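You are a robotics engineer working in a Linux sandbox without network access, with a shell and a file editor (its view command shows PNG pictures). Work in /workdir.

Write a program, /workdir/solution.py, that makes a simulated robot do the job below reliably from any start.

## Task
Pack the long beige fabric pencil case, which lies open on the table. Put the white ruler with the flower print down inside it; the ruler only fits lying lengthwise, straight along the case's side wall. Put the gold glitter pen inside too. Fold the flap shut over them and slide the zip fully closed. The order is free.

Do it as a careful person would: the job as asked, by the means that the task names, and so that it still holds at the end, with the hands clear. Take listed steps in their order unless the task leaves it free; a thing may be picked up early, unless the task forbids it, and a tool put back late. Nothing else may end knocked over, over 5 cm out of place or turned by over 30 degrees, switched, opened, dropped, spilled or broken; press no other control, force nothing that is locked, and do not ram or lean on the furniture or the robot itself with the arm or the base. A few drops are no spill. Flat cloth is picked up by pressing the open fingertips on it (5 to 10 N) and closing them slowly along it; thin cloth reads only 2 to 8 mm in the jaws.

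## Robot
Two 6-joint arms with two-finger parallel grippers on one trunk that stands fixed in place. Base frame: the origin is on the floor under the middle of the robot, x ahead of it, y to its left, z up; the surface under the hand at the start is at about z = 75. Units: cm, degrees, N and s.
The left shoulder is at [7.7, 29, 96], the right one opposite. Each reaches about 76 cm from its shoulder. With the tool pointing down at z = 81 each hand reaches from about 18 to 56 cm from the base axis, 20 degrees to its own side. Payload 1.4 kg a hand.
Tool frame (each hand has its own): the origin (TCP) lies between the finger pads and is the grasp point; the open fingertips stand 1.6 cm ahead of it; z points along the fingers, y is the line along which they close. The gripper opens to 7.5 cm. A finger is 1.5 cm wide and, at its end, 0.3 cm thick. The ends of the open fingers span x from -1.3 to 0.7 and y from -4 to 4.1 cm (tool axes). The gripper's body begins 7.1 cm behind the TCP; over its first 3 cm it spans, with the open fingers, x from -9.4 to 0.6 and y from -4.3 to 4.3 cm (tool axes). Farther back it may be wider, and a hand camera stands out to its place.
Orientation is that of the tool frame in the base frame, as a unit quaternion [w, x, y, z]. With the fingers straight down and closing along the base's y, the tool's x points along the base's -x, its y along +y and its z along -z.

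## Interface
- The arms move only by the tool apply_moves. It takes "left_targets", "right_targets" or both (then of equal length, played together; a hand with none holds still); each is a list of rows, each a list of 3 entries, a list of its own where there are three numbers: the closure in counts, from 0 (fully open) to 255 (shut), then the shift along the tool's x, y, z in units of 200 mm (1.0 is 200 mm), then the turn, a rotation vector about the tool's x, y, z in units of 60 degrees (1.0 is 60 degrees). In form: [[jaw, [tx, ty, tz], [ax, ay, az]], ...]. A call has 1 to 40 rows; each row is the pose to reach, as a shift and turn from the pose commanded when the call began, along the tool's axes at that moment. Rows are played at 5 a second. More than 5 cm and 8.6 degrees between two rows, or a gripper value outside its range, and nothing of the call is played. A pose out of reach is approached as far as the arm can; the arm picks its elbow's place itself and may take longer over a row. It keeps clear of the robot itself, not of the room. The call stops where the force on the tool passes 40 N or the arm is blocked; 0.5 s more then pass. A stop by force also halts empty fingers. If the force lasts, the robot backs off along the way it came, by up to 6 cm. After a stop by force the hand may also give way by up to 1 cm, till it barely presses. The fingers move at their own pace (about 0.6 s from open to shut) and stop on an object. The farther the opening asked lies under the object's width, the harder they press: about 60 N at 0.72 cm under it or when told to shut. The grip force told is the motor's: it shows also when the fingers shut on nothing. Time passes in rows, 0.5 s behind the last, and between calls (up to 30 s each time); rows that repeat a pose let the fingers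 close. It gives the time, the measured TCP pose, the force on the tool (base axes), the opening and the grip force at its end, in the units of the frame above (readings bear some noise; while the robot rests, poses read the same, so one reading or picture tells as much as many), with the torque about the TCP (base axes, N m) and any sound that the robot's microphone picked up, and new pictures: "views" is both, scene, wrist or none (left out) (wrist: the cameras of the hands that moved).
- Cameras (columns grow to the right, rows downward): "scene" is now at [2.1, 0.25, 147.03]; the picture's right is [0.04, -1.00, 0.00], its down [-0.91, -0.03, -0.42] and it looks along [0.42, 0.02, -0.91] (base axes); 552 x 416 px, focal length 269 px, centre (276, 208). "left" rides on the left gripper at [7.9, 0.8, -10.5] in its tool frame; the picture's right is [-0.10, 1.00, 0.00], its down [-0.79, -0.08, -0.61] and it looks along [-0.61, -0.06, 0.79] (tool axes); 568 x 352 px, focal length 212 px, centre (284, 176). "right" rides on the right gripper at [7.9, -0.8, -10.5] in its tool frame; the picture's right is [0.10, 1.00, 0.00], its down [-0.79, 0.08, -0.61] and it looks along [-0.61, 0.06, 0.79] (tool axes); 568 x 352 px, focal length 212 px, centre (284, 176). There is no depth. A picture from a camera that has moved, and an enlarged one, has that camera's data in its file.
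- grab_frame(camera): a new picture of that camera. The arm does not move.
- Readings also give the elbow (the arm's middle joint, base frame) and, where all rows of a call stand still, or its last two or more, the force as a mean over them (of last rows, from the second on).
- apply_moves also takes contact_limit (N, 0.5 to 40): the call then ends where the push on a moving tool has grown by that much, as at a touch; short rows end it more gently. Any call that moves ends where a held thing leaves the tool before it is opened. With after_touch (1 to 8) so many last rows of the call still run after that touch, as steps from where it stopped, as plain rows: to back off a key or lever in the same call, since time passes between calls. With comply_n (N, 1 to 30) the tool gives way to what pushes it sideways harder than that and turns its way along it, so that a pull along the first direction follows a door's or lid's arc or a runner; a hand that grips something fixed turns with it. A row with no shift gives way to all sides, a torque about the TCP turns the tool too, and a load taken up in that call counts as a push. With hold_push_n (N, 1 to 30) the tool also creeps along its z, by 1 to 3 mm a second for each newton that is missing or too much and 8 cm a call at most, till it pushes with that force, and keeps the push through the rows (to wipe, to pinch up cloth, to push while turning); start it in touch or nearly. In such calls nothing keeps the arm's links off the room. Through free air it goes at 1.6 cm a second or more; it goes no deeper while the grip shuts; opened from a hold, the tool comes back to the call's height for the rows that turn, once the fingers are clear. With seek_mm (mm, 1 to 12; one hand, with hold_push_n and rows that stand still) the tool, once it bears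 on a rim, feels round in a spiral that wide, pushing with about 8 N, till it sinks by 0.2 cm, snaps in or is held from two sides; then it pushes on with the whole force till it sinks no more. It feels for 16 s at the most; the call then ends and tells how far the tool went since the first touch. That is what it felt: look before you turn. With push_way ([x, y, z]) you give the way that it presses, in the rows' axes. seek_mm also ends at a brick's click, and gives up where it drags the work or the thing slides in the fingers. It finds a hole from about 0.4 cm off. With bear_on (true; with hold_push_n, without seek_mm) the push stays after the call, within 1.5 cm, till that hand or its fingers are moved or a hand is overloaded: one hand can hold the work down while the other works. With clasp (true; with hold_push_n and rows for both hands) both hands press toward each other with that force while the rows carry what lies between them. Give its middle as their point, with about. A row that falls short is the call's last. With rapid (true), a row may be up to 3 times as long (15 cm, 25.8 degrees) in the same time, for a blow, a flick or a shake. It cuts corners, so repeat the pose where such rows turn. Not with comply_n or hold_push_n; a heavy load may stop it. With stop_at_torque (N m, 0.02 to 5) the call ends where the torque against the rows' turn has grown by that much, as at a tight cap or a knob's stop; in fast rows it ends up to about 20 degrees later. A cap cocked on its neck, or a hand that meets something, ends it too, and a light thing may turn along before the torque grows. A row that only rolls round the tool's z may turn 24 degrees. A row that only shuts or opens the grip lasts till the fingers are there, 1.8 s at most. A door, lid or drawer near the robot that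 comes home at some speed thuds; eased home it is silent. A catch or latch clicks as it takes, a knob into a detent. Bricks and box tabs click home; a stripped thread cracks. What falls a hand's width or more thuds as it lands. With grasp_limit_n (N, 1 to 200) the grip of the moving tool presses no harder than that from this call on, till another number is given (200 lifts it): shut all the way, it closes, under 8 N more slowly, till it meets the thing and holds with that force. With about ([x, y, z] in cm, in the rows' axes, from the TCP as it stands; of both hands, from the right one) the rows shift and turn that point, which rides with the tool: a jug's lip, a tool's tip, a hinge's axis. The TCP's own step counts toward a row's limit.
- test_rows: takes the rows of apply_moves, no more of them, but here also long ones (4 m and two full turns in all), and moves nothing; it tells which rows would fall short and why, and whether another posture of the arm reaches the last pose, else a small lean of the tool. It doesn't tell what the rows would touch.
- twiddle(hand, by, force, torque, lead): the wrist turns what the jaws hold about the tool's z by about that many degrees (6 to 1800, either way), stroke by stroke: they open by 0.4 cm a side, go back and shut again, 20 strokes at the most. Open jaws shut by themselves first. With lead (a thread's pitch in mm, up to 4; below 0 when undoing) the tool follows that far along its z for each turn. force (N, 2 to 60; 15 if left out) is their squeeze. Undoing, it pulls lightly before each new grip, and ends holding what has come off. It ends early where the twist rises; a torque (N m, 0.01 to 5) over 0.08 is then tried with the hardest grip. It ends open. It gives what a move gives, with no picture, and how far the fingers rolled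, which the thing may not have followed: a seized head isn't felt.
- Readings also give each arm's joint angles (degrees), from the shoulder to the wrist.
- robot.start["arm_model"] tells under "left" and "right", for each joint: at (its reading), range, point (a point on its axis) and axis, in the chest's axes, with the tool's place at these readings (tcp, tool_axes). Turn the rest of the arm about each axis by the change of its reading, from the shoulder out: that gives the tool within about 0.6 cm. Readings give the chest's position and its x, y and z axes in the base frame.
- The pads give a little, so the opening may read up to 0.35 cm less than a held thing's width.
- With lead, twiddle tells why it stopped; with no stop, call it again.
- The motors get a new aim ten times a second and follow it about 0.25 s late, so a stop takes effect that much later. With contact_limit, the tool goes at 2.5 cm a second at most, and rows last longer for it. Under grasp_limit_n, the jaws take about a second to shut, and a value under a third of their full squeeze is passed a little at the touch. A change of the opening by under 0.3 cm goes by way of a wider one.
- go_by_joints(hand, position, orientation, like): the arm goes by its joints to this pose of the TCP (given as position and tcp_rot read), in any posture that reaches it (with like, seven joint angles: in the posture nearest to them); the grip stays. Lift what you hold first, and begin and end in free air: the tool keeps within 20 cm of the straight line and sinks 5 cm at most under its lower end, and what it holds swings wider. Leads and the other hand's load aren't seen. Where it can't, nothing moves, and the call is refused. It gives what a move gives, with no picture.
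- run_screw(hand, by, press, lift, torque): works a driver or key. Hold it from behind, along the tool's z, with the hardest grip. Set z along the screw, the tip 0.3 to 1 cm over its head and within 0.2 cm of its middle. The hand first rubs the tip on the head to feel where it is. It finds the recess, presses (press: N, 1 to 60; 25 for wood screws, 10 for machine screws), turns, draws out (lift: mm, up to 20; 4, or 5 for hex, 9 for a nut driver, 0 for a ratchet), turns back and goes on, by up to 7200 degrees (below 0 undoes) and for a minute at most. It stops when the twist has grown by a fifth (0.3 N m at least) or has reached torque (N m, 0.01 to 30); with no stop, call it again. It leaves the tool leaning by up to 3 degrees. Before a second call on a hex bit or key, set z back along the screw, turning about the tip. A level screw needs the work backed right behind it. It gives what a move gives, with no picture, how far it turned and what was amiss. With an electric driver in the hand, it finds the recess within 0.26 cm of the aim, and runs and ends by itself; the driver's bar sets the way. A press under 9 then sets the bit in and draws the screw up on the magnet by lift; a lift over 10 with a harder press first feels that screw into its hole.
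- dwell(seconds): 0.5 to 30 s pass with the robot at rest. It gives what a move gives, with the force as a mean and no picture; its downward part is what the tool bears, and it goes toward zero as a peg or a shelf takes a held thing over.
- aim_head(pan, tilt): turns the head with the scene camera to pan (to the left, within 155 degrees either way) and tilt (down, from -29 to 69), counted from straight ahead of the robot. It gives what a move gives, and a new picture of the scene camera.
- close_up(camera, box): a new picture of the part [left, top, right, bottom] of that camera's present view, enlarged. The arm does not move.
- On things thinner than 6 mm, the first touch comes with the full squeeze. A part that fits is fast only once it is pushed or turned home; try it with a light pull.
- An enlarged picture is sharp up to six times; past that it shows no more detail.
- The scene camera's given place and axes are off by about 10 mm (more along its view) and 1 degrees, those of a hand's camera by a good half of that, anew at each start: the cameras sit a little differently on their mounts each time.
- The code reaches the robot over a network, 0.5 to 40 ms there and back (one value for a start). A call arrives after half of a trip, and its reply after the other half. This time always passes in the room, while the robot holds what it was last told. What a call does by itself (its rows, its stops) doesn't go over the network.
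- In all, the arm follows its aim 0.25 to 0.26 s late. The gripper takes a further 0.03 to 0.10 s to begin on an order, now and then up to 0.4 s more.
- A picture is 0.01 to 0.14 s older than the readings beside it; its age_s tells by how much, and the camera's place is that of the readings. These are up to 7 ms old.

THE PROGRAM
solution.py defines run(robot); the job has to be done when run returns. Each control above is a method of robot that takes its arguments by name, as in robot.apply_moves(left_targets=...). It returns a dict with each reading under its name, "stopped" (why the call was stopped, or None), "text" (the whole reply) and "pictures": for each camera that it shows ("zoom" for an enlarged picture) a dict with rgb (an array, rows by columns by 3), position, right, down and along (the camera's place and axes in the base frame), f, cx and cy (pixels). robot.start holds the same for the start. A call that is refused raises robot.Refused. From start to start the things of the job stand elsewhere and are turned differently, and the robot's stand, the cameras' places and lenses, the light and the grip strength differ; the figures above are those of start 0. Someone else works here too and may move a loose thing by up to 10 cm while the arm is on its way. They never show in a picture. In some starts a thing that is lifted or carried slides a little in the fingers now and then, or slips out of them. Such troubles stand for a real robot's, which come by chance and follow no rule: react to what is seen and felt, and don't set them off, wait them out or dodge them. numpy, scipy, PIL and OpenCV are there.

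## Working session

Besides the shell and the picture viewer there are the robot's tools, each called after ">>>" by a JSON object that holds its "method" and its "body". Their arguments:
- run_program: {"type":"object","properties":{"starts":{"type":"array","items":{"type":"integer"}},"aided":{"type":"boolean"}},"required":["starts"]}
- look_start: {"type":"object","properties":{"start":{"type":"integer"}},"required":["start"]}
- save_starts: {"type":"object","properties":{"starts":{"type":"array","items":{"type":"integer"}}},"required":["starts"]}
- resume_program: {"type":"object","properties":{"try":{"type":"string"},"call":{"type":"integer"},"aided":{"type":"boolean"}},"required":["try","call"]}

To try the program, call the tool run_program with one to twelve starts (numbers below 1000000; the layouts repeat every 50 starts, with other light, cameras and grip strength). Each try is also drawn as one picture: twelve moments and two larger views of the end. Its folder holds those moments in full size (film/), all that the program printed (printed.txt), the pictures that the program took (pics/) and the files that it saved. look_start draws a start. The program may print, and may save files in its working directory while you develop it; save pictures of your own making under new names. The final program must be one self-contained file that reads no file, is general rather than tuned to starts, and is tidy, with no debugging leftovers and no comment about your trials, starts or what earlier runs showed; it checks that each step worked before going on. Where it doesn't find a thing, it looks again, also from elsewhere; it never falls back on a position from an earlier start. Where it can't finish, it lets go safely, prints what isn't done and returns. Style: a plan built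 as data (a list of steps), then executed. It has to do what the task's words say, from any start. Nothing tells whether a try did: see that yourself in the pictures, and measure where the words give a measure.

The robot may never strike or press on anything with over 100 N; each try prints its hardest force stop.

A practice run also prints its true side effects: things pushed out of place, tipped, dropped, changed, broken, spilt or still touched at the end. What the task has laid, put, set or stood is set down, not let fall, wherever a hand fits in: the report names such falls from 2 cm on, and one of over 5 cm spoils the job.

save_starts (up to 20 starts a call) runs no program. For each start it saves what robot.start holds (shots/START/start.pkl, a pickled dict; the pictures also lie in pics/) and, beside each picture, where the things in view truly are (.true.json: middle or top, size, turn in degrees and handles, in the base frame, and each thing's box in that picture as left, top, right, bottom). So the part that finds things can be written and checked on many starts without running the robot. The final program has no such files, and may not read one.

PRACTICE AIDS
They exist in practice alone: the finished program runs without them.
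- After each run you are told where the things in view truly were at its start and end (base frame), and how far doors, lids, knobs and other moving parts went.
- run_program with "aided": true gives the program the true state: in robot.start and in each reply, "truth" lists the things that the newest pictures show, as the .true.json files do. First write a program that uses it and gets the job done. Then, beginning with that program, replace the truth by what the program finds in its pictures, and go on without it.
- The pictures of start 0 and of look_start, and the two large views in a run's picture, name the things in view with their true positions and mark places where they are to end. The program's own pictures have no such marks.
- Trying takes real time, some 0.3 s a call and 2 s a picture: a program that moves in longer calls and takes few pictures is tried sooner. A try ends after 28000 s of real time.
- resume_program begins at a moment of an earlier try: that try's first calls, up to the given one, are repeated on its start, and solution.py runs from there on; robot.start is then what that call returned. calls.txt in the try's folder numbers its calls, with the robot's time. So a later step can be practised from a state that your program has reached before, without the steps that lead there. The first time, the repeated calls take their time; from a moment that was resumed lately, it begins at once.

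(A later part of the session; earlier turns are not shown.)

```bash
cd /workdir && cat build.py ed.py lg.py mkpath.sh; diff -r src_051 src
```

```text
import sys,re,glob
final='final' in sys.argv
parts=sorted(glob.glob('/workdir/src/[a-y]_*.py'))+([] if final else ['/workdir/src/z_dev.py'])
out=[]
for p in parts:
    s=open(p).read()
    if not p.endswith('a_base.py'): s='\n'.join(l for l in s.split('\n') if not re.match(r'from ([a-y]_\w+ import \*|scipy)',l))
    if final: s='\n'.join(l for l in s.split('\n') if not l.endswith('# DEV'))
    out.append(s.strip('\n'))
open('/workdir/solution.py','w').write('\n\n\n'.join(out)+'\n')
def sub(f,*pairs):
    p='/workdir/src/'+f; s=open(p).read()
    for a,b in pairs:
        assert s.count(a)==1,(f,a,s.count(a)); s=s.replace(a,b)
    open(p,'w').write(s)
import sys,re
for d in sys.argv[2:]:
    print('==',d)
    for l in open(d+'/log.txt'):
        if re.search(sys.argv[1],l):
            l=re.sub(r'\s+',' ',l); l=re.sub(r'\[ ','[',l); l=re.sub(r' \]',']',l); l=re.sub(r'(\d\.\d\d)\d+',r'\1',l); print(l[:210])
cd /workdir; python build.py; echo "DROPS=$1; WHAT='$2'" >> solution.py; cat exp_path.py >> solution.py; python -c "import solution"
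diff -r src_051/b_vision.py src/b_vision.py
200,201c200,202
< BARREL = prism((-6.1, 6.1), rounded(0.55, 0.55, 0.55, count=12))
< PEN_ENDS = prism((-7.45, 7.45), rounded(0.24, 0.24, 0.55, count=8))
---
> PEN_RADIUS = 0.55
> BARREL = prism((-6.1, 6.1), rounded(PEN_RADIUS, PEN_RADIUS, PEN_RADIUS, count=12))
> PEN_ENDS = prism((-7.45, 7.45), rounded(0.24, 0.24, PEN_RADIUS, count=8))
diff -r src_051/e_carry.py src/e_carry.py
7,9c7,11
< Grasp = collections.namedtuple('Grasp', 'along opening width force')
< GRASPS = {'ruler': Grasp(0.0, 4.7, 3.0, 18), 'pen': Grasp(-4.5, 3.5, 1.0, 25)}
< CASE_BOX, RING_BOX = np.array([[(-9.2, -4.0, -1.0), (9.2, 2.4, 4.8)], [(9.2, -1.9, -1.0), (12.8, 2.1, 3.8)]])
---
> Grasp = collections.namedtuple('Grasp', 'along width force')
> GRASPS = {'ruler': Grasp(0.0, 3.0, 18), 'pen': Grasp(-4.5, 1.0, 25)}
> OPENINGS = {'ruler': {0: 4.7}, 'pen': {0: 3.5, -26: 2.4, 26: 2.4}}  # for each lean that the hand may come down with
> BODY_BOX, FLAP_BOX, RING_BOX = np.array([[(-9.2, -2.4, -1.0), (9.2, 2.4, 4.8)], [(-9.2, -4.0, 2.0), (9.2, -2.4, 4.8)],
>                                          [(9.2, -1.9, -1.0), (12.8, 2.1, 3.8)]])
15c17
<     return min(norm(local - np.clip(local, *box), axis=1).min() for box in (CASE_BOX, RING_BOX))
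---
>     return min(norm(local - np.clip(local, *box), axis=1).min() for box in (BODY_BOX, FLAP_BOX, RING_BOX))
34,36c36,43
< def rate_pick(job, arm, name, lying, along, pitch):
<     """How well the arm can grip a thing that lies so, or 2 cm farther off, at this point along it, with this pitch."""
<     poses = [lying @ hand(along - back, 0, z, pitch) for back, z in ((0, 0), (0, -1), (2, 4), (3, 10))]
---
> def over_thing(along, z, pitch, lean):
>     """The hand this high over its grip, in the thing's frame; it leans sideways about the pen's axis."""
>     return shift(z=PEN_RADIUS) @ turn(x=lean) @ hand(along, 0, z - PEN_RADIUS, pitch)
> 
> 
> def rate_pick(job, arm, name, lying, along, pitch, lean=0):
>     """How well the arm can grip a thing that lies so, or 2 cm farther off, at this point along it."""
>     poses = [lying @ over_thing(along - back, z, pitch, lean) for back, z in ((0, 0), (0, -1), (2, 4), (3, 10))]
39,40c46,47
<     room, above = (clearance(job, shift(z=z) @ poses[0], GRASPS[name].opening) for z in (0, 1.5 * is_propped(lying)))
<     return ease - abs(pitch) / 2 - 6 * max(1.5 - room, 0) if above > 0.15 else -np.inf
---
>     room, above = (clearance(job, shift(z=z) @ poses[0], OPENINGS[name][lean]) for z in (0, 1.5 * is_propped(lying)))
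>     return ease - abs(pitch) / 2 - abs(lean) / 2 - 6 * max(1.5 - room, 0) if above > 0.15 else -np.inf
43c50
< def pick(job, arm, name, flip, along, pitch):
---
> def pick(job, arm, name, flip, along, pitch, lean=0):
49c56
<         return job.places[name] @ hand(along - back, 0, z, pitch)
---
>         return job.places[name] @ over_thing(along - back, z, pitch, lean)
55c62
<     print('hover', hover, round(clearance(job, above(3.5, 2), 7.5), 1), round(clearance(job, above(0), grasp.opening), 1))  # DEV
---
>     print('hover', hover, round(clearance(job, above(3.5, 2), 7.5), 1), round(clearance(job, above(0), OPENINGS[name][lean]), 1))  # DEV
59c66
<     arm.grip(grasp.opening)
---
>     arm.grip(OPENINGS[name][lean])
78,80c85,87
<     rating, arm, *way = best((rate_pick(job, arm, name, job.places[name] @ turn(z=flip), along, pitch) - costs[along],
<                               arm, flip, along, pitch)
<                              for arm, flip, along, pitch in itertools.product(job.arms, (0, 180), costs, PITCHES))
---
>     ways = itertools.product(job.arms, (0, 180), costs, PITCHES, OPENINGS[name])
>     rating, arm, *way = best((rate_pick(job, arm, name, job.places[name] @ turn(z=flip), along, *angles) - costs[along],
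>                               arm, flip, along, *angles) for arm, flip, along, *angles in ways)
diff -r src_051/f_pack.py src/f_pack.py
26c26
<     return [slot(case, roll, flip) @ shift(x, 0, z) @ turn(y=11) @ shift(4.5, 0, -0.55) for x, z in corners]
---
>     return [slot(case, roll, flip) @ shift(x, 0, z) @ turn(y=11) @ shift(4.5, 0, -PEN_RADIUS) for x, z in corners]
diff -r src_051/g_close.py src/g_close.py
56,57c56,57
<         """Tells whether the fingertips press on the case's top."""
<         return self.arm.reading('ft_force')[2] > 4 and 2.3 < self.spot()[2] < 4.7
---
>         """Tells whether the fingertips press on the case, and not on the desk beside it."""
>         return self.arm.reading('ft_force')[2] > 4 and self.spot()[2] > 1.8
99c99
<     pressed = station.bears()
---
>     pressed = station.bears() and station.spot()[2] < 4.7
212a213
>         dev_holder(holder, arm)  # DEV
```

```bash
cd /workdir && cat src/a_base.py src/b_vision.py
```

```text
"""Packs the ruler and the pen into the pencil case, folds its flap shut and closes its zip.

Poses are 4 x 4 matrices in the base frame; units are cm, degrees and N. A thing's frame has its origin on the desk
under its middle, and its x along its length. The zip closes toward the case's +x, and the flap is on its -y side.
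"""
import collections
import contextlib
import itertools

import cv2
import numpy as np
from scipy.ndimage import gaussian_filter
from scipy.optimize import least_squares
from scipy.spatial.distance import cdist
from scipy.spatial.transform import Rotation

DESK = 75.0
TIP = 1.6  # from the TCP to the fingertips
inv, norm = np.linalg.inv, np.linalg.norm


# ---------------------------------------- poses and the arms' geometry

def shift(x=0.0, y=0.0, z=0.0):
    pose = np.eye(4)
    pose[:3, 3] = x, y, z
    return pose


def turn(x=0.0, y=0.0, z=0.0):
    """The pose turned by this rotation vector, in degrees."""
    pose = np.eye(4)
    pose[:3, :3] = cv2.Rodrigues(np.radians([float(x), float(y), float(z)]))[0]
    return pose


def frame(position, axes):
    pose = shift(*position)
    pose[:3, :3] = axes
    return pose


def carry(pose, points):
    """The points, given in the pose's frame, in the frame that the pose is given in."""
    return np.asarray(points, float) @ pose[:3, :3].T + pose[:3, 3]


def rotation_vector(pose):
    return Rotation.from_matrix(pose[:3, :3]).as_rotvec(degrees=True)


def apart(a, b):
    """Distance and angle between two poses."""
    return norm(a[:3, 3] - b[:3, 3]), norm(rotation_vector(inv(a) @ b))


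SIDES = {'left': 1, 'right': -1}
UPPER_ARM, FOREARM, ELBOW_BEND, WRIST_LINK = 26.4, 25.22, 13.76, 7.4
WRIST = np.array([-4.4, 0.0, -16.63])  # where the last two joints' axes meet, in the tool's frame
UP = np.array([0.0, 0.0, 1.0])


def arm_root(side):
    return np.array([6.0, 30.0 * SIDES[side], 96.0])


def solve(side, pose):
    """The joint angles (swing, shoulder, elbow, pitch, yaw, roll) that bring the tool to this pose."""
    wrist = carry(pose, WRIST) - arm_root(side)
    swing = np.arctan2(wrist[1], wrist[0])
    out = np.array([np.cos(swing), np.sin(swing), 0.0])
    x, y, z = pose[:3, :3].T
    yaw = np.arcsin(np.clip(z[1] * out[0] - z[0] * out[1], -1, 1))
    dip = np.arctan2(z @ out, z[2]) % (2 * np.pi)
    far, high = wrist @ out - 2 - WRIST_LINK * np.sin(dip), wrist[2] - WRIST_LINK * np.cos(dip)
    span = np.hypot(far, high)
    bend = np.arccos(np.clip((span ** 2 - UPPER_ARM ** 2 - FOREARM ** 2) / (2 * UPPER_ARM * FOREARM), -1, 1))
    shoulder = np.arctan2(far, high) - np.arctan2(FOREARM * np.sin(bend), UPPER_ARM + FOREARM * np.cos(bend))
    elbow = bend + np.radians(ELBOW_BEND)
    across = out * np.cos(dip) - UP * np.sin(dip)
    return np.degrees([swing, shoulder, elbow, dip - shoulder - elbow, yaw, np.arctan2(y @ across, x @ across)])


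def forearm(side, q):
    """The pose of the forearm's far end at these joint angles."""
    swing, shoulder, elbow = q[:3]
    pose = shift(*arm_root(side)) @ turn(z=swing) @ shift(x=2) @ turn(y=shoulder) @ shift(z=UPPER_ARM)
    return pose @ turn(y=elbow - ELBOW_BEND) @ shift(z=FOREARM)


def place(side, q):
    """The tool's pose at these joint angles."""
    pitch, yaw, roll = q[3:]
    wrist = forearm(side, q) @ turn(y=pitch + ELBOW_BEND) @ shift(z=WRIST_LINK)
    return wrist @ turn(x=-yaw) @ turn(z=-roll) @ shift(*-WRIST)


def between(a, b, step, angle):
    """Evenly spaced poses from a (left out) to b."""
    distance, twist = apart(a, b)
    count = int(max(distance / step, twist / angle)) + 1
    vector = rotation_vector(inv(a) @ b)
    return [frame(a[:3, 3] + t * (b[:3, 3] - a[:3, 3]), (a @ turn(*(t * vector)))[:3, :3])
            for t in np.arange(1, count + 1) / count]


def hand(x, y, z, pitch=0):
    """The tool pointing down with its fingertips here and its camera toward -x; pitch lowers the camera."""
    return shift(x, y, z) @ turn(y=180 - pitch) @ shift(z=-TIP)
from a_base import *
from scipy.ndimage import gaussian_filter


# ---------------------------------------- fitting shapes to pictures

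class View:
    """A picture, with the pose of its camera."""

    def __init__(self, picture, pose=None):
        self.rgb = picture['rgb'].astype(np.float32)
        self.f, self.centre = picture['f'], np.array([picture['cx'], picture['cy']]) - 0.5
        axes = np.array([picture['right'], picture['down'], picture['along']]).T
        self.pose = frame(picture['position'], Rotation.from_matrix(axes).as_matrix()) if pose is None else pose
        self.soft = cv2.GaussianBlur(self.rgb, (0, 0), 0.7)
        self.clear = np.ones(self.rgb.shape[:2], np.uint8)

    def pixels(self, points):
        """Where points given in the camera's frame show."""
        return points[..., :2] / np.maximum(points[..., 2:], 0.5) * self.f + self.centre

    def project(self, points):
        return self.pixels(carry(inv(self.pose), points))

    def hide(self, points, margin=4):
        """Marks what this convex body covers as not to be used."""
        hull = cv2.convexHull(self.project(points).round().astype(np.int32))
        cv2.fillConvexPoly(self.clear, hull, 0)
        cv2.polylines(self.clear, [hull], True, 0, 2 * margin)

    def hide_balls(self, balls):
        for middle, radius in zip(carry(inv(self.pose), balls[:, :3]), balls[:, 3]):
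            if middle[2] > radius:
                size = int(self.f * radius / middle[2])
                cv2.circle(self.clear, self.pixels(middle).astype(int).tolist(), size, 0, -1)

    def sees(self, pixels):
        return sample(self.clear, pixels, cv2.INTER_NEAREST, cv2.BORDER_CONSTANT) > 0

    def likeness(self, shape, pose):
        """How much more each pixel's colour belongs inside the shape's silhouette than around it, from 0 to 1."""
        inside = np.zeros_like(self.clear)
        for body in shape:
            cv2.fillConvexPoly(inside, cv2.convexHull(self.pixels(carry(pose, body)).round().astype(np.int32)), 1)
        depth = cv2.distanceTransform(inside, cv2.DIST_L2, 3) - cv2.distanceTransform(1 - inside, cv2.DIST_L2, 3)
        red, green, blue = np.log(self.soft + 12).transpose(2, 0, 1)
        colour = np.ravel_multi_index(np.int32([(red + green + blue) * 8 / 3 - 20, (red - blue) * 25 + 14,
                                                (red + blue - 2 * green) * 12 + 6]), (25, 40, 12), mode='clip')
        shares = []
        for zone in (depth > min(2, depth.max() / 3), (depth < -4) & (depth > -28)):
            counts = np.bincount(colour[zone & (self.clear > 0)], minlength=12000).reshape(25, 40, 12)
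            shares.append(gaussian_filter(counts / max(counts.sum(), 1), 1.0).ravel() + 2e-5)
        return cv2.GaussianBlur(np.float32(shares[0] / sum(shares))[colour], (0, 0), 0.8)


def slope(image, pixels, normals, width=1.0):
    """How much the image rises over the width against the normals."""
    along, half = normals[..., ::-1] * [1.5, -1.5], width / 2 * normals
    spots = (pixels - along, pixels, pixels + along)
    return sum(sample(image, spot - half) - sample(image, spot + half) for spot in spots) / 3


def sample(image, pixels, how=cv2.INTER_LINEAR, border=cv2.BORDER_REPLICATE):
    grid = np.float32(pixels).reshape(len(pixels), -1, 2)
    return cv2.remap(image, grid, None, how, borderMode=border).reshape(np.shape(pixels)[:-1] + image.shape[2:])


def along_chain(view, pose, chain, spacing):
    """Points on a chain of corners, and the normals to its right in the picture."""
    chain = np.asarray(chain, float)
    lengths = np.r_[0, np.cumsum(norm(np.diff(chain, axis=0), axis=1))]
    marks = np.arange(spacing / 2, lengths[-1], spacing)
    points, ahead = (np.stack([np.interp(marks + d, lengths, c) for c in chain.T], 1) for d in (0, 0.01))
    way = view.pixels(carry(pose, ahead)) - view.pixels(carry(pose, points))
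    return points, way[:, ::-1] * [1, -1] / np.maximum(norm(way, axis=1, keepdims=True), 1e-9)


def outline(view, pose, bodies, spacing=0.3):
    """Points on the silhouette of convex bodies, with the outward normals in the picture."""
    corners = [np.float32(view.pixels(carry(pose, body))) for body in bodies]
    orders = [cv2.convexHull(c, returnPoints=False).ravel() for c in corners]
    points, normals = [], []
    for k, (body, order) in enumerate(zip(bodies, orders)):
        p, n = along_chain(view, pose, body[np.r_[order, order[0]]], spacing)
        keep = np.ones(len(p), bool)
        for j in set(range(len(bodies))) - {k}:
            hull = corners[j][orders[j]]
            keep &= [cv2.pointPolygonTest(hull, tuple(u), True) < -1 for u in view.pixels(carry(pose, p)) + 3 * n]
        points.append(p[keep])
        normals.append(n[keep])
    return np.vstack(points), np.vstack(normals)


def fit(view, edges, strength, pose_of, spread, reaches, x=None):
    """Moves a model onto the picture's edges, searching as far as the reaches (pixels), one after the other.

    pose_of(x) is the model's pose in the camera's frame, with x about zero within spread. edges(pose) gives
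    points on its edges with their normals, and strength(pixels, normals) rates an edge there from 0 to 1.
    Returns x, whose last entry is how far the edges bleed outward, and the share of the points that lie on one.
    """
    spread = np.r_[spread, 0.6]
    x = np.zeros(len(spread)) if x is None else x
    for reach in reaches:
        pose, steps = pose_of(x[:-1]), np.arange(-reach - 0.5, reach + 0.6, 0.5)
        points, normals = edges(pose)
        base = view.pixels(carry(pose, points)) + x[-1] * normals
        seen = view.sees(base)
        if seen.sum() < 12:
            return x, 0.0
        points, normals = points[seen], normals[seen]
        profile = strength(base[seen, None] + steps[:, None] * normals[:, None], normals[:, None])

        def across(x):
            return (view.pixels(carry(pose_of(x[:-1]), points)) * normals).sum(1) + x[-1]

        middle = profile[:, 1:-1]
        peaks = np.where((middle >= profile[:, :-2]) & (middle > profile[:, 2:]), middle, 0)
        rows, peak = np.arange(len(points)), (peaks * np.exp(-(steps[1:-1] / reach) ** 2)).argmax(1)
        a, b, c = (profile[rows, peak + k] for k in range(3))
        found = across(x) + steps[peak + 1] + np.clip(0.25 * (a - c) / np.minimum(a - 2 * b + c, -1e-6), -0.25, 0.25)
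        trust = np.clip(3 * peaks[rows, peak] - 0.3, 0, 1)
        jacobian = np.stack([(across(x + 1e-3 * d) - across(x)) / 1e-3 for d in np.eye(len(x))], 1)
        for _ in range(3):
            miss = found - across(x)
            weight = trust / (1 + (miss / (0.3 + 0.3 * reach)) ** 2) / (2 + 0.1 * reach ** 2)
            x = x + np.linalg.solve(jacobian.T * weight @ jacobian + np.diag(spread ** -2.0),
                                    jacobian.T @ (weight * miss) - x / spread ** 2)
    return x, float(np.mean(trust * (abs(found - across(x)) < 1.0 + view.f / 500)))


MOUNTS = {'left': shift(7.925, 0.756, -10.435) @ turn(-28.44, -31.38, 91.77),
          'right': shift(7.906, -0.772, -10.452) @ turn(-30.58, -27.73, 81.12)}
FINGER = np.array([[-4.47, 0, -4.2], [-0.84, 0, 1.21], [-0.05, 0, 1.5], [0.5, 0.15, 1.72], [0.5, 0.32, 1.55],
                   [0.5, 0.81, -1.1], [0.5, 2.2, -4.45]])


def finger(sign, gap):
    """The outline of a finger as its hand's camera sees it, in the tool's frame."""
    return (FINGER + [0, gap / 2, 0]) * [1, sign, 1]


def find_mount(side, pictures):
    """The camera's place on the hand, from the edges of the open fingers that all these pictures share."""
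    views = [View(picture) for picture in pictures]
    logs = [np.log(cv2.GaussianBlur(v.rgb, (0, 0), 0.8) + 15) for v in views]

    def strength(pixels, normals):
        slopes = [norm(sample(log, pixels + normals / 2) - sample(log, pixels - normals / 2), axis=-1) for log in logs]
        return np.mean([s / (s + 0.1) for s in slopes], axis=0)

    def edges(pose):
        chains = [along_chain(views[0], pose, finger(sign, 7.5)[::sign], 0.2) for sign in (1, -1)]
        return [np.vstack(part) for part in zip(*chains)]

    points, normals = edges(inv(MOUNTS[side]))
    shifts = np.mgrid[-12:13, -12:13, -16:17:4].reshape(3, -1).T / 10
    scores = strength(views[0].pixels(carry(inv(MOUNTS[side]), points[::2]) - shifts[:, None]), normals[::2]).mean(1)
    rough = MOUNTS[side] @ shift(*shifts[scores.argmax()])

    def mount(x):
        return rough @ shift(*x[:3]) @ turn(*x[3:6])

    x, quality = fit(views[0], edges, strength, lambda x: inv(mount(x)), [0.5] * 3 + [0.4] * 3, (4, 3, 2, 2, 1.5))
    return mount(x), quality


def fingers(gap):
    return np.vstack([finger(sign, gap) for sign in (1, -1)])


def hand_view(picture, tool, mount, gap):
    """A hand camera's picture, with the gripper masked."""
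    view = View(picture, tool @ mount)
    for sign in (1, -1):
        root = [[0.5, sign * (gap / 2 + 3.0), -6.0], [-4.5, sign * gap / 2, -6.0]]
        view.hide(carry(tool, np.vstack([finger(sign, gap), root])))
    view.clear[max(int(view.project(carry(tool, [0.6, 0, -5.0]))[1]), 0):] = 0
    return view


def prism(xs, section):
    """The points of a cross-section (y, z) at each of the xs."""
    return np.array([[x, y, z] for x in xs for y, z in section])


def rounded(half_width, half_height, middle, power=2.0, count=20):
    """An oval cross-section about this height; a higher power makes it more square."""
    angles = np.linspace(0, 2 * np.pi, count, endpoint=False)
    ring = np.stack([np.cos(angles), np.sin(angles)], 1)
    return ring / (abs(ring) ** power).sum(1, keepdims=True) ** (1 / power) * [half_width, half_height] + [0, middle]


# A shape is a list of convex bodies, each given by its corners.
BODY = np.vstack([prism((-9.2, 9.2), rounded(2.39, 2.05, 2.02, 3.6)),
                  prism((-7.7, 7.7), rounded(2.44, 2.09, 2.02, 3.6))])
FLAP = prism((-7.92, 7.92), [(-2.62, 2.67), (-3.32, 3.33), (-3.97, 4.76)])
SKIN = np.vstack([prism(np.linspace(-9.2, 9.2, 47), rounded(2.39, 2.05, 2.02, 3.6, 40)),
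                  prism(np.linspace(-7.9, 7.9, 40), FLAP[:3, 1:])])  # points all over the open case
RULER = prism((-8.2, 8.2), [(-1.55, 0), (1.55, 0), (1.55, 0.2), (-1.55, 0.2)])
PEN_RADIUS = 0.55
BARREL = prism((-6.1, 6.1), rounded(PEN_RADIUS, PEN_RADIUS, PEN_RADIUS, count=12))
PEN_ENDS = prism((-7.45, 7.45), rounded(0.24, 0.24, PEN_RADIUS, count=8))
OPEN_CASE, SHUT_CASE = [BODY, FLAP], [BODY]
SHAPES = {'case': [OPEN_CASE, SHUT_CASE], 'ruler': [[RULER]], 'pen': [[BARREL, PEN_ENDS]]}
CORNERS = {name: np.vstack(shapes[0]) for name, shapes in SHAPES.items()}
# Tones that tell things from dark ground, from white ground and from the case's fabric.
BRIGHT, WARM, BLUE = np.float32([(1.5, 0, -0.5), (2.8, 0, -2.7), (-0.5, 0, 1.5)])


def rough_places(view, tone, shape, guess, span, yaws, count, cell=0.2):
    """The best matches (score, place) of the shape, on the desk within span (x, y) of the guess and turned by a yaw.

    A match has more of the tone (weights for red, green and blue) inside its outline than outside.
    """
    height = DESK + np.vstack(shape)[:, 2].mean()
    rim = int(15 / cell)
    nx, ny = (int(s / cell) + rim for s in span)
    grid = np.mgrid[-nx:nx + 1, -ny:ny + 1].transpose(1, 2, 0) * cell + guess[:2, 3]
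    pixels = view.project(np.dstack([grid, np.full(grid.shape[:2], height)]))
    from_above = cv2.GaussianBlur(sample(view.soft, pixels) @ tone, (0, 0), 1.0)
    slopes = np.stack(np.gradient(from_above), -1) * view.sees(pixels)[..., None]
    slopes = cv2.GaussianBlur(np.float32(slopes / (norm(slopes, axis=-1, keepdims=True) + 6)), (0, 0), 0.2 / cell)
    eye, maps = view.pose[:3, 3], []

    def on_level(pixels):
        rays = np.c_[(pixels - view.centre) / view.f, np.ones(len(pixels))] @ view.pose[:3, :3].T
        return (eye + rays * (height - eye[2]) / np.minimum(rays[:, 2:], -1e-3))[:, :2]

    for yaw in yaws:
        pose = inv(view.pose) @ guess @ turn(z=yaw)
        points, normals = outline(view, pose, shape, 0.7)
        pixels = view.pixels(carry(pose, points))
        spots = on_level(pixels)
        tangents = on_level(pixels + 0.1 * normals[:, ::-1] * [1, -1]) - spots
        inward = tangents[:, ::-1] * [1, -1] / np.maximum(norm(tangents, axis=1, keepdims=True), 1e-9)
        inward *= -np.sign((inward * (on_level(pixels + 0.1 * normals) - spots)).sum(1, keepdims=True))
        cells = np.clip(np.round((spots - guess[:2, 3]) / cell).astype(int) + rim, 0, 2 * rim)
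        maps.append(sum(slopes[i:i + 2 * (nx - rim) + 1, j:j + 2 * (ny - rim) + 1] @ np.float32(n)
                        for (i, j), n in zip(cells, inward)) / len(cells))
    maps, places, near = np.array(maps), [], int(1.5 / cell)
    for _ in range(count):
        k, i, j = np.unravel_index(maps.argmax(), maps.shape)
        pose = shift((i - nx + rim) * cell, (j - ny + rim) * cell) @ guess @ turn(z=yaws[k])
        places.append((float(maps[k, i, j]), pose))
        alike = np.cos(np.radians(np.subtract(yaws, yaws[k]))) > 0.9
        maps[alike, max(i - near, 0):i + near, max(j - near, 0):j + near] = -1
    return places


def match(view, shape, pose_of, spread, reach=16):
    """Fits the shape first to where its colours end, then to the sharp edges. Returns x and the quality."""
    def by_colour(pixels, normals):
        return slope(likeness, pixels, normals, 3.0)

    def by_step(pixels, normals):
        middle = pixels[:, [pixels.shape[1] // 2]]
        step = slope(view.soft, middle, normals, 5.0)
        rise = (slope(view.soft, pixels, normals) * step).sum(-1) / (norm(step, axis=-1) + 1e-3)
        return rise / (abs(rise) + 6) * np.clip(2 * slope(likeness, middle, normals, 6.0) + 0.2, 0, 1)

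    def edges(pose):
        return outline(view, pose, shape)

    x = np.zeros(len(spread) + 1)
    for reaches in ((reach, reach, 0.7 * reach), (0.7 * reach, reach / 2, 6, 4, 3, 3)):
        likeness = view.likeness(shape, pose_of(x[:-1]))
        x, _ = fit(view, edges, by_colour, pose_of, spread, reaches, x)
    return fit(view, edges, by_step, pose_of, spread, (2.5, 2, 2), x)


def refine(view, shape, guess, spread, reach=12):
    """Fits the shape's pose, which may shift and turn from the guess by the spread. Returns quality and pose."""
    def moved(x):
        return guess @ shift(*x[:3]) @ turn(*x[3:6])

    x, quality = match(view, shape, lambda x: inv(view.pose) @ moved(x), spread, reach)
    return quality, moved(x)


def search(view, shape, guess, spread, span=3.0, yaws=range(-9, 10, 3)):
    """The best fit of a shape that lies on the desk near the guess."""
    starts = [guess] + [start for tone, count in ((BRIGHT, 2), (WARM, 1))
                        for _, start in rough_places(view, tone, shape, guess, (span, span), yaws, count)]
    return max((refine(view, shape, start, spread) for start in starts), key=lambda found: found[0])
```

```bash
cd /workdir && cat src/c_arm.py src/d_find.py
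```

```text
from b_vision import *


# ---------------------------------------- moving an arm

class Trouble(Exception):
    """A step went wrong in a way that a new try may mend."""


def require(condition, trouble):
    if not condition:
        raise Trouble(trouble)


class Arm:
    """One arm. Its poses are true ones: those of the joint readings plus their measured offsets."""

    PLAY = np.array([0.22, 0.56, 0.40, 0.22, 0.27, 0.26])  # how far friction makes each joint trail its command
    STIFFNESS = np.array([70, 70, 70, 11.5, 10.5, 10])  # N m a radian
    MOST_GIVE, MOST_TILT = 8.8, 15.0  # a joint, or the tool, that is farther from its command may count as blocked
    HOUSING = np.array([[x, y, z] for x, z in ((-9.4, -7.1), (0.6, -7.1), (7, -8), (10.5, -10))
                        for y in (-4.3, 0, 4.3)])  # the underside of the gripper's body and its camera
    BALLS = np.array([[0, 0, 0.6, 1.0], [-1.2, 0, -2, 2.0], [-2, 0, -4.5, 3.0], [-4.4, 0, -13, 4.0],
                      [-4.4, 0, -18, 5.0], [3, 0, -12, 2.5], [8.5, 0, -10.5, 3.0]]
                     + [[x, y, -8.6, 2.8] for x in (-7, -2) for y in (-2, 2)])

    def __init__(self, job, side):
        self.job, self.robot, self.side = job, job.robot, side
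        self.offsets, self.mount = np.zeros(6), MOUNTS[side]
        self.jaw = 0
        self.balked = []  # poses that the arm has failed to reach
        self.load, self.held, self.width = None, None, None  # what it holds, its pose in the hand, and the jaws' gap
        self.forget_command()
        self.goal = self.pose

    def forget_command(self):
        self.command, self.slack, self.drift = self.read, np.zeros(6), np.zeros(6)

    def reading(self, name):
        return self.job.reply[f'{self.side}_{name}']

    @property
    def read(self):
        w, x, y, z = self.reading('tcp_rot')
        return frame(self.reading('position'), Rotation.from_quat([x, y, z, w]).as_matrix())

    @property
    def angles(self):
        return solve(self.side, self.read)

    @property
    def pose(self):
        return place(self.side, self.angles + self.offsets)

    @property
    def gap(self):
        return self.reading('finger_gap')

    @property
    def holds(self):
        return self.load is not None and abs(self.gap - self.width) < min(0.4, 0.6 * self.width)

    def joints(self, pose):
        return solve(self.side, pose) - self.offsets

    def give(self, pose, force):
        """How far each soft joint gives way when the fingertips push so, and how many times the limit that is."""
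        q = solve(self.side, pose)
        tips = np.array([carry(place(self.side, q + step), [0, 0, TIP]) for step in np.eye(7, 6)])
        torques = np.degrees((tips[:6] - tips[6]) / 100) @ force
        give = np.degrees(torques / self.STIFFNESS)
        return give, max(abs(give).max() / self.MOST_GIVE, abs(give[1:4].sum()) / self.MOST_TILT, 1)

    def strained(self, pose, force):
        """The pose to aim for, so that the fingertips push with this force where they are."""
        give, excess = self.give(pose, force)
        return place(self.side, solve(self.side, pose) + give / excess)

    def ease(self, poses):
        """The room (up to 20) that these poses leave to the joints' limits and the trunk; -inf if it is too little.

        Poses like those that the arm has failed to reach rate lower.
        """
        q = np.array([self.joints(pose) for pose in poses])
        trunk = min((carry(pose, [WRIST, self.mount[:3, 3]])[:, 0] - [21, 19]).min() for pose in poses)
        room = min(q[:, 2].min() - 31, 165 - q[:, 2].max(), ([88, 88, 118] - abs(q[:, 3:])).min(), 4 * trunk)
        unlike = [min(norm((pose - bad) * [1, 1, 1, 0.05]) for pose in poses) for bad in self.balked]
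        return min(room, 20) - 25 * np.exp(-2 * np.square(unlike)).sum() if room >= 4 else -np.inf

    def height(self, pose):
        """How high over the desk the lowest part of the hand and its load is in this pose."""
        parts = [self.HOUSING, fingers(self.gap)] + ([carry(self.held, CORNERS[self.load])] if self.load else [])
        return carry(pose, np.vstack(parts))[:, 2].min() - DESK

    def balls(self, pose):
        """Balls (x, y, z, radius) that enclose the hand and the forearm in this pose."""
        lower = carry(forearm(self.side, self.joints(pose)), np.outer([0, -6, -12, -18], UP))
        return np.r_[np.c_[carry(pose, self.BALLS[:, :3]), self.BALLS[:, 3]], np.c_[lower, np.full(4, 4.5)]]

    def send(self, commands, **options):
        """Plays the commanded poses as rows."""
        for first in range(0, len(commands), 40):
            part = commands[first:first + 40]
            steps = [inv(self.command) @ pose for pose in part]
            rows = [[self.jaw, (step[:3, 3] / 20).tolist(), (rotation_vector(step) / 60).tolist()] for step in steps]
            reply = self.job.reply = self.robot.apply_moves(**{self.side + '_targets': rows}, **options)
            self.command = part[-1]
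            dev_send(self, reply, len(part))  # DEV
            if reply['stopped'] or 'out of reach' in reply['text']:
                print('   >>', reply['stopped'], [l[:230] for l in reply['text'].split('\n') if 'reach' in l])  # DEV
                for arm in self.job.arms if reply['stopped'] else [self]:
                    arm.forget_command()
                distance, angle = apart(self.read, commands[-1])
                if reply['stopped'] or distance > 2 or angle > 5:
                    self.goal, why = self.pose, reply['stopped'] or 'out of reach'
                    if 'left the tool' not in why:
                        self.balked.append(commands[-1])
                    raise Trouble(f'the {self.side} arm stopped short: {why}')

    def follow(self, path, free=True):
        """Follows the poses, leading each joint by its friction. In free air it learns what lag is left."""
        q, commands, last = self.angles, [], self.command
        for pose in path:
            before, q = q, self.joints(pose)
            self.slack = np.clip(self.slack + np.sign(q - before) * np.maximum(abs(q - before) - 0.06, 0) / 0.08, -1, 1)
            command = place(self.side, q + self.PLAY * self.slack + self.drift)
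            commands += between(last, command, 4.8, 8.4)
            last = command
        self.goal = path[-1]
        self.send(commands)
        if free:
            self.drift += np.clip(np.where(abs(self.slack) > 0.9, 0.6, 0.3) * (q - self.angles), -0.5, 0.5)

    def line(self, *poses, step=2.0, free=True):
        """Goes straight from pose to pose."""
        self.follow([p for a, b in zip((self.goal,) + poses, poses) for p in between(a, b, step, 3 * step)], free)

    def miss(self):
        """Where the fingertips are, from where they should be."""
        return carry(self.pose, [0, 0, TIP]) - carry(self.goal, [0, 0, TIP])

    def correct(self, within=0.12):
        """Corrects until the fingertips are this near to where they should be."""
        for _ in range(3):
            if norm(self.miss()) > within or apart(self.pose, self.goal)[1] > 4 * within:
                self.follow([self.goal])

    def settle(self, pose, within=0.12, step=2.0):
        self.line(pose, step=step)
        self.correct(within)

    def press(self, depth, limit):
        """Goes down, by the limit at most, until the command lies this deep under what the fingertips meet."""
        while self.miss()[2] < depth - 0.1 and limit > 0:
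            step = min(depth - self.miss()[2], limit)
            self.line(shift(z=-step) @ self.goal, step=0.5, free=False)
            limit -= step

    def push(self, force, move=(0, 0, 0)):
        """Pushes with this force on what the fingertips touch, while they move by so much and until the next move."""
        here = self.pose
        way = [self.strained(pose, force) for pose in between(here, shift(*move) @ here, 0.5, 1)]
        self.follow(between(here, self.strained(here, force), 1.5, 4) + way, free=False)
        self.goal = self.pose

    def travel(self, pose):
        """A long move: the joints turn evenly, the TCP keeps as straight as the reach allows, nothing swings low."""
        here, q0, q1 = self.pose, solve(self.side, self.pose), solve(self.side, pose)
        count = int(max(apart(here, pose)[0] / 3.5, abs(q1 - q0).max() / 6)) + 1

        def on_way(t, straightness):
            swung = place(self.side, q0 + t * (q1 - q0))
            bent = shift(*straightness * ((1 - t) * here + t * pose - swung)[:3, 3]) @ swung
            return shift(z=max((1 - t) * self.height(here) + t * self.height(pose) - self.height(bent), 0)) @ bent

        paths = [[on_way(t, straightness) for t in np.arange(1, count + 1) / count] for straightness in (1, 0.5, 0)]
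        self.follow(max(paths, key=lambda path: min(40, *(solve(self.side, pose)[2] for pose in path))))

    def park(self):
        """Goes out to its own side, clear of the desk, the other arm and the scene camera's view."""
        sign = SIDES[self.side]
        pose = shift(20, 50 * sign, 94) @ turn(z=45 * sign) @ hand(0, 0, 0)
        if apart(self.pose, pose)[0] > 5:
            self.aim_jaws(7.5)
            self.travel(pose)

    def aim_jaws(self, gap):
        """Sets the opening that the next move will ask for."""
        self.jaw = int(round(255 * (1 - min(gap, 7.5) / 7.5)))

    def grip(self, gap, force=None):
        """Sets the jaws to this opening; a force limits how hard they then press."""
        self.aim_jaws(gap)
        self.send([self.command] * 3, **({'grasp_limit_n': force} if force else {}))

    def picture(self):
        return self.robot.grab_frame(camera=self.side)['pictures'][self.side]

    def look(self, box=None):
        """The hand camera's view, or a close-up of it, with the gripper masked."""
        picture = self.robot.close_up(camera=self.side, box=box)['pictures']['zoom'] if box else self.picture()
        return hand_view(picture, self.pose, self.mount, self.gap)
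from c_arm import *
from scipy.optimize import least_squares


# ---------------------------------------- finding the things

def best(ways):
    """The way with the highest rating, which is its first entry."""
    return max(ways, key=lambda way: way[0])


def heading(pose):
    return np.degrees(np.arctan2(pose[1, 0], pose[0, 0]))


def level(pose):
    """The pose without its tilt."""
    return shift(*pose[:3, 3]) @ turn(z=heading(pose))


def is_propped(pose):
    """Tells whether a thing in this pose is off the desk, at least with one end."""
    return pose[2, 3] > DESK + 1


class Job:
    """What is known of the robot and of the things on the desk."""

    def __init__(self, robot):
        self.robot, self.reply = robot, robot.start
        self.arms = [Arm(self, side) for side in SIDES]
        self.loose = ['case', 'ruler', 'pen']
        self.places, self.shapes = {}, dict(SHAPES)
        self.home = None  # where the case lay before the hands touched it
        self.slider = None  # points between which the fingers last had the slider
        self.scene, self.scene_error = None, np.eye(4)

    def other(self, arm):
        return self.arms[1 - self.arms.index(arm)]


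def box_around(view, points, margin, least):
    """The part of the picture around these points, for a close-up at least this many pixels wide."""
    pixels, size = view.project(points), np.array(view.clear.shape[::-1])
    half = size * np.clip(max(np.ptp(pixels, axis=0) / size) * margin, least / size[0], 1) / 2
    middle = np.clip((pixels.min(0) + pixels.max(0)) / 2, half, size - half)
    return np.r_[middle - half, middle + half].astype(int).tolist()


def find_on_desk(job, view, name):
    """The thing's place in the scene camera's view, checked in a close-up, or None."""
    last, found = job.places.get(name), []
    yaws, flips = (np.arange(0, 360, 6), (0, 180)) if name == 'case' else (np.arange(0, 180, 4), (0,))
    if name == 'case' and last is not None:
        yaws, flips = heading(last) + np.arange(-60, 61, 6), (0,)
    for tone, shape in itertools.product((BRIGHT, WARM), job.shapes[name]):
        rough = [hit for y in (-30, 0, 30)
                 for hit in rough_places(view, tone, shape, shift(42, y, DESK), (20, 15), yaws, 3, 0.3)]
        for score, guess in sorted(rough, key=lambda hit: -hit[0])[:3]:
            box = box_around(view, carry(guess, CORNERS[name]), 1.6, 110)
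            close = View(job.robot.close_up(camera='scene', box=box)['pictures']['zoom'])
            quality, pose = best(search(close, shape, guess @ turn(z=flip), [1, 1, 0.01, 0.01, 0.01, 4], 2)
                                 for flip in flips)
            far = 0 if last is None else np.clip(apart(last, pose)[0] - 13, 0, 12)
            found.append((quality + score - far / 100, pose))
            if quality + score > 1.7:
                break
        print('survey', name, np.round([f[0] for f in found], 2))  # DEV
        if best(found)[0] > 1.5:
            break
    rating, pose = best(found)
    return pose if rating > 1.4 else None


def resting(case, pose):
    """The pose that the ruler takes if it is let down from this one onto the desk and the case."""
    flat = shift(*pose[:2, 3], DESK) @ turn(z=heading(pose))
    skin = carry(inv(flat) @ case, SKIN)
    under = np.vstack([skin[(abs(skin) < RULER.max(0))[:, :2].all(1)], RULER * [1, 1, 0]])
    slopes = np.mgrid[-0.6:0.6:41j, -0.3:0.3:7j].reshape(2, -1).T
    heights = (under[:, 2] - slopes @ under[:, :2].T).max(1) + 0.2 * norm(slopes, axis=1)
    tilt, roll = np.degrees(np.arctan(slopes[heights.argmin()]))
    return flat @ shift(z=heights.min()) @ turn(y=-tilt) @ turn(x=roll)


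def ruler_fits(view, case, near):
    """Fits (quality, pose) of the ruler to white things near this place, as it would rest there.

    A fit straight along the case counts for less, since the case's own top can look alike.
    """
    eye, margins = view.pose[:3, 3], prism(range(-7, 8), [(-1.25, 0.2), (1.25, 0.2)])
    middle = shift(*near[:2, 3], DESK)
    for _, flat in rough_places(view, BLUE, [RULER + 2.5 * UP], middle, (13, 13), range(0, 180, 4), 3):
        ray = flat[:3, 3] + 2.5 * UP - eye
        for height in DESK + np.array([0, 1.5, 2.5, 3.5, 4.5]):
            guess = frame(eye + ray * (height - eye[2]) / ray[2], flat[:3, :3])
            guess = resting(case, guess) if height > DESK else guess
            if abs(guess[2, 3] - height) < 0.9:
                quality, pose = refine(view, [RULER], guess, [1.5, 1, 0.25, 4, 2, 4])
                red, _, blue = np.median(sample(view.soft, view.project(carry(pose, margins))), 0)
                if blue > 0.85 * red:
                    yield quality - 0.2 * (abs(carry(inv(case) @ pose, margins)[:, 1]) < 4).all(), pose


def find_at_case(job, places):
    """If the ruler may have landed on the case at one of these places, its pose as a hand's camera shows it."""
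    case = job.places['case']
    axes = [carry(inv(case) @ pose, prism(range(-8, 9, 2), [(0, 0)])) for pose in places]
    near = [pose for pose, axis in zip(places, axes) if (abs(axis[:, :2] - [1.5, -0.8]) < [14, 7]).all(1).any()]
    for arm in job.arms if near else []:
        with contextlib.suppress(Trouble):
            arm.travel(viewpoints(arm, shift(*near[0][:2, 3], DESK + 2), 1)[0])
            view = arm.look()
            arm.park()
            quality, pose = max(ruler_fits(view, case, near[0]), key=lambda found: found[0], default=(0, case))
            dev_prop(job, arm, 'ruler', view, quality, pose, near[0])  # DEV
            if quality > 0.75:
                return pose if is_propped(pose) else level(pose)
    return None


def lost_over_slot(job, name):
    """Tells whether the thing was last known to be right over the case's opening."""
    if name == 'case' or name not in job.places:
        return False
    return (abs((inv(job.places['case']) @ job.places[name])[:2, 3] - [0, -1]) < 3).all()


def survey(job):
    """Finds the loose things with the scene camera, turning the head if one is missing."""
    for arm in job.arms:
        arm.park()
    found, last = {}, dict(job.places)
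    for pan, tilt in ((0, 62), (25, 55), (-25, 55)):
        view = View(job.robot.aim_head(pan=pan, tilt=tilt)['pictures']['scene'])
        job.scene = job.scene if pan else view
        for arm in job.arms:
            view.hide_balls(arm.balls(arm.pose))
        for name in job.loose:
            if found.get(name) is None:
                found[name] = find_on_desk(job, view, name)
            if found[name] is not None:
                view.hide(carry(found[name], CORNERS[name]), 1)
                job.places[name] = job.scene_error @ found[name]
        if all(found[name] is not None for name in job.loose):
            break
    if job.home is not None and 'ruler' in job.loose:
        pose = find_at_case(job, [job.places['ruler'], last['ruler']])
        if pose is not None:
            found['ruler'] = job.places['ruler'] = pose
    for name in [name for name in job.loose if found[name] is None]:
        require(lost_over_slot(job, name), f'the {name} is not seen on the desk')
        print(f'The {name} fell at the opening of the case and is not on the desk: it is taken to be inside.')
        job.loose.remove(name)


def viewpoints(arm, case, count=5):
    """Poses that show the arm the whole case, with joint angles as unlike as can be."""
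    poses = [shift(*case[:3, 3]) @ turn(x, y) @ turn(z=z) @ hand(-3.5, 0, 14.5)
             for x in range(-45, 46, 15) for y in range(-45, 46, 15) for z in range(0, 360, 30) if np.hypot(x, y) < 55]
    poses = [pose for pose in poses if arm.height(pose) > 9.5 and arm.ease([pose]) > 10]
    require(poses, f'the {arm.side} hand can get no view of the case')
    angles = np.array([arm.joints(pose) for pose in poses]) * [1, 1, 1, 1, 1, 0.5]
    chosen = [int(np.argmin([pose[2, 2] for pose in poses]))]
    while len(chosen) < count:
        chosen.append(int(norm(angles[:, None] - angles[chosen], axis=2).min(1).argmax()))
    return [poses[k] for k in sorted(chosen, key=lambda k: angles[k, 5])]


def calibrate(job):
    """Measures the hand cameras' places and the joints' offsets from views of the case, and the case's place."""
    shots = []
    for arm in job.arms:
        for pose in viewpoints(arm, job.places['case']):
            arm.travel(pose)
            shots.append((arm, arm.angles, arm.picture()))
        arm.park()
        arm.mount, quality = find_mount(arm.side, [picture for owner, _, picture in shots if owner is arm])
        print('mount', round(quality, 2))  # DEV
        require(quality > 0.6, f'the {arm.side} camera does not show its fingers')

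    def sightings(case, offsets, spread, span):
        for arm, angles, picture in shots:
            k = job.arms.index(arm)
            tool = place(arm.side, angles + offsets[k])
            quality, pose = search(hand_view(picture, tool, arm.mount, 7.5), OPEN_CASE, case, spread, span)
            yield quality, k, angles, inv(tool) @ pose

    def misses(x):
        case = guess @ shift(*x[12:14]) @ turn(z=x[14])
        for quality, k, angles, seen in found:
            miss = shift(z=-2) @ inv(case) @ place(job.arms[k].side, angles + x[6 * k:6 * k + 6]) @ seen @ shift(z=2)
            trust = np.clip(5 * quality - 3.5, 0.05, 1)
            yield trust * np.r_[miss[:3, 3] / 0.2, rotation_vector(miss) / [1.2, 0.7, 0.4]]

    ends = [job.places['case'] @ turn(z=z) for z in (0, 180)]
    found, guess = max(((list(sightings(case, np.zeros((2, 6)), [2, 2, 1, 3, 3, 4], 5)), case) for case in ends),
                       key=lambda pair: sum(sighting[0] for sighting in pair[0]))
    prior = np.r_[np.tile([0.8, 1.8, 2.0, 2.3, 1.2, 2.0], 2), 1.5, 1.5, 2.0]
    for again in (True, False):
        x = least_squares(lambda x: np.r_[np.ravel(list(misses(x))), x / prior], np.zeros(15), loss='soft_l1').x
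        case, offsets = guess @ shift(*x[12:14]) @ turn(z=x[14]), x[:12].reshape(2, 6)
        print('calibration', x.round(1), 'q', np.round([f[0] for f in found], 2), 'res', np.sqrt(np.mean(np.square(list(misses(x))), 1)).round(1))  # DEV
        if again:
            found = list(sightings(case, offsets, [0.5, 0.5, 0.5, 2, 2, 1.5], 0.6))
    require(np.median([sighting[0] for sighting in found]) > 0.8 and np.median(np.abs(list(misses(x)))) < 1.5,
            'the views of the case do not agree')
    job.scene_error = shift(*case[:3, 3] - guess[:3, 3])
    job.places = {name: job.scene_error @ pose for name, pose in job.places.items()} | {'case': case}
    job.home = case
    for arm, own in zip(job.arms, offsets):
        arm.offsets = own
        arm.goal = arm.pose


def sight(job, arm, name, span=3.0):
    """Takes the thing's place from the hand's camera. Returns the view and the first of its shapes that fits."""
    view = arm.look()
    if arm.load:
        view.hide(carry(arm.pose @ arm.held, CORNERS[arm.load]), 8)
    view.hide_balls(job.other(arm).balls(job.other(arm).pose))
    propped = name == 'ruler' and is_propped(job.places[name])
    spread = [1, 1, 0.4, 5, 2, 3] if propped else [1, 1, 0.25, 0.7, 0.7, 3]
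    fits = [(*search(view, shape, job.places[name], spread, span), shape) for shape in job.shapes[name]]
    quality, pose, shape = next(found for found in fits if found[0] > best(fits)[0] - 0.18)
    dev_sight(job, arm, name, view, quality, pose, shape)  # DEV
    require(quality > 0.7, f'the {name} is not where it was')
    job.places[name] = pose if propped else level(pose)
    return view, shape


def measure_load(arm, viewer, spread):
    """Measures, with the viewer's camera, how the thing lies in the arm's hand."""
    view = viewer.look()
    if viewer is not arm:
        view.hide(carry(arm.pose, fingers(arm.gap)))
    quality, pose = refine(view, SHAPES[arm.load][0], arm.pose @ arm.held, spread, 20)
    dev_load(arm, view, quality, pose)  # DEV
    require(quality > 0.6, f'the {arm.load} is not seen in the hand')
    arm.held = inv(arm.pose) @ pose
```

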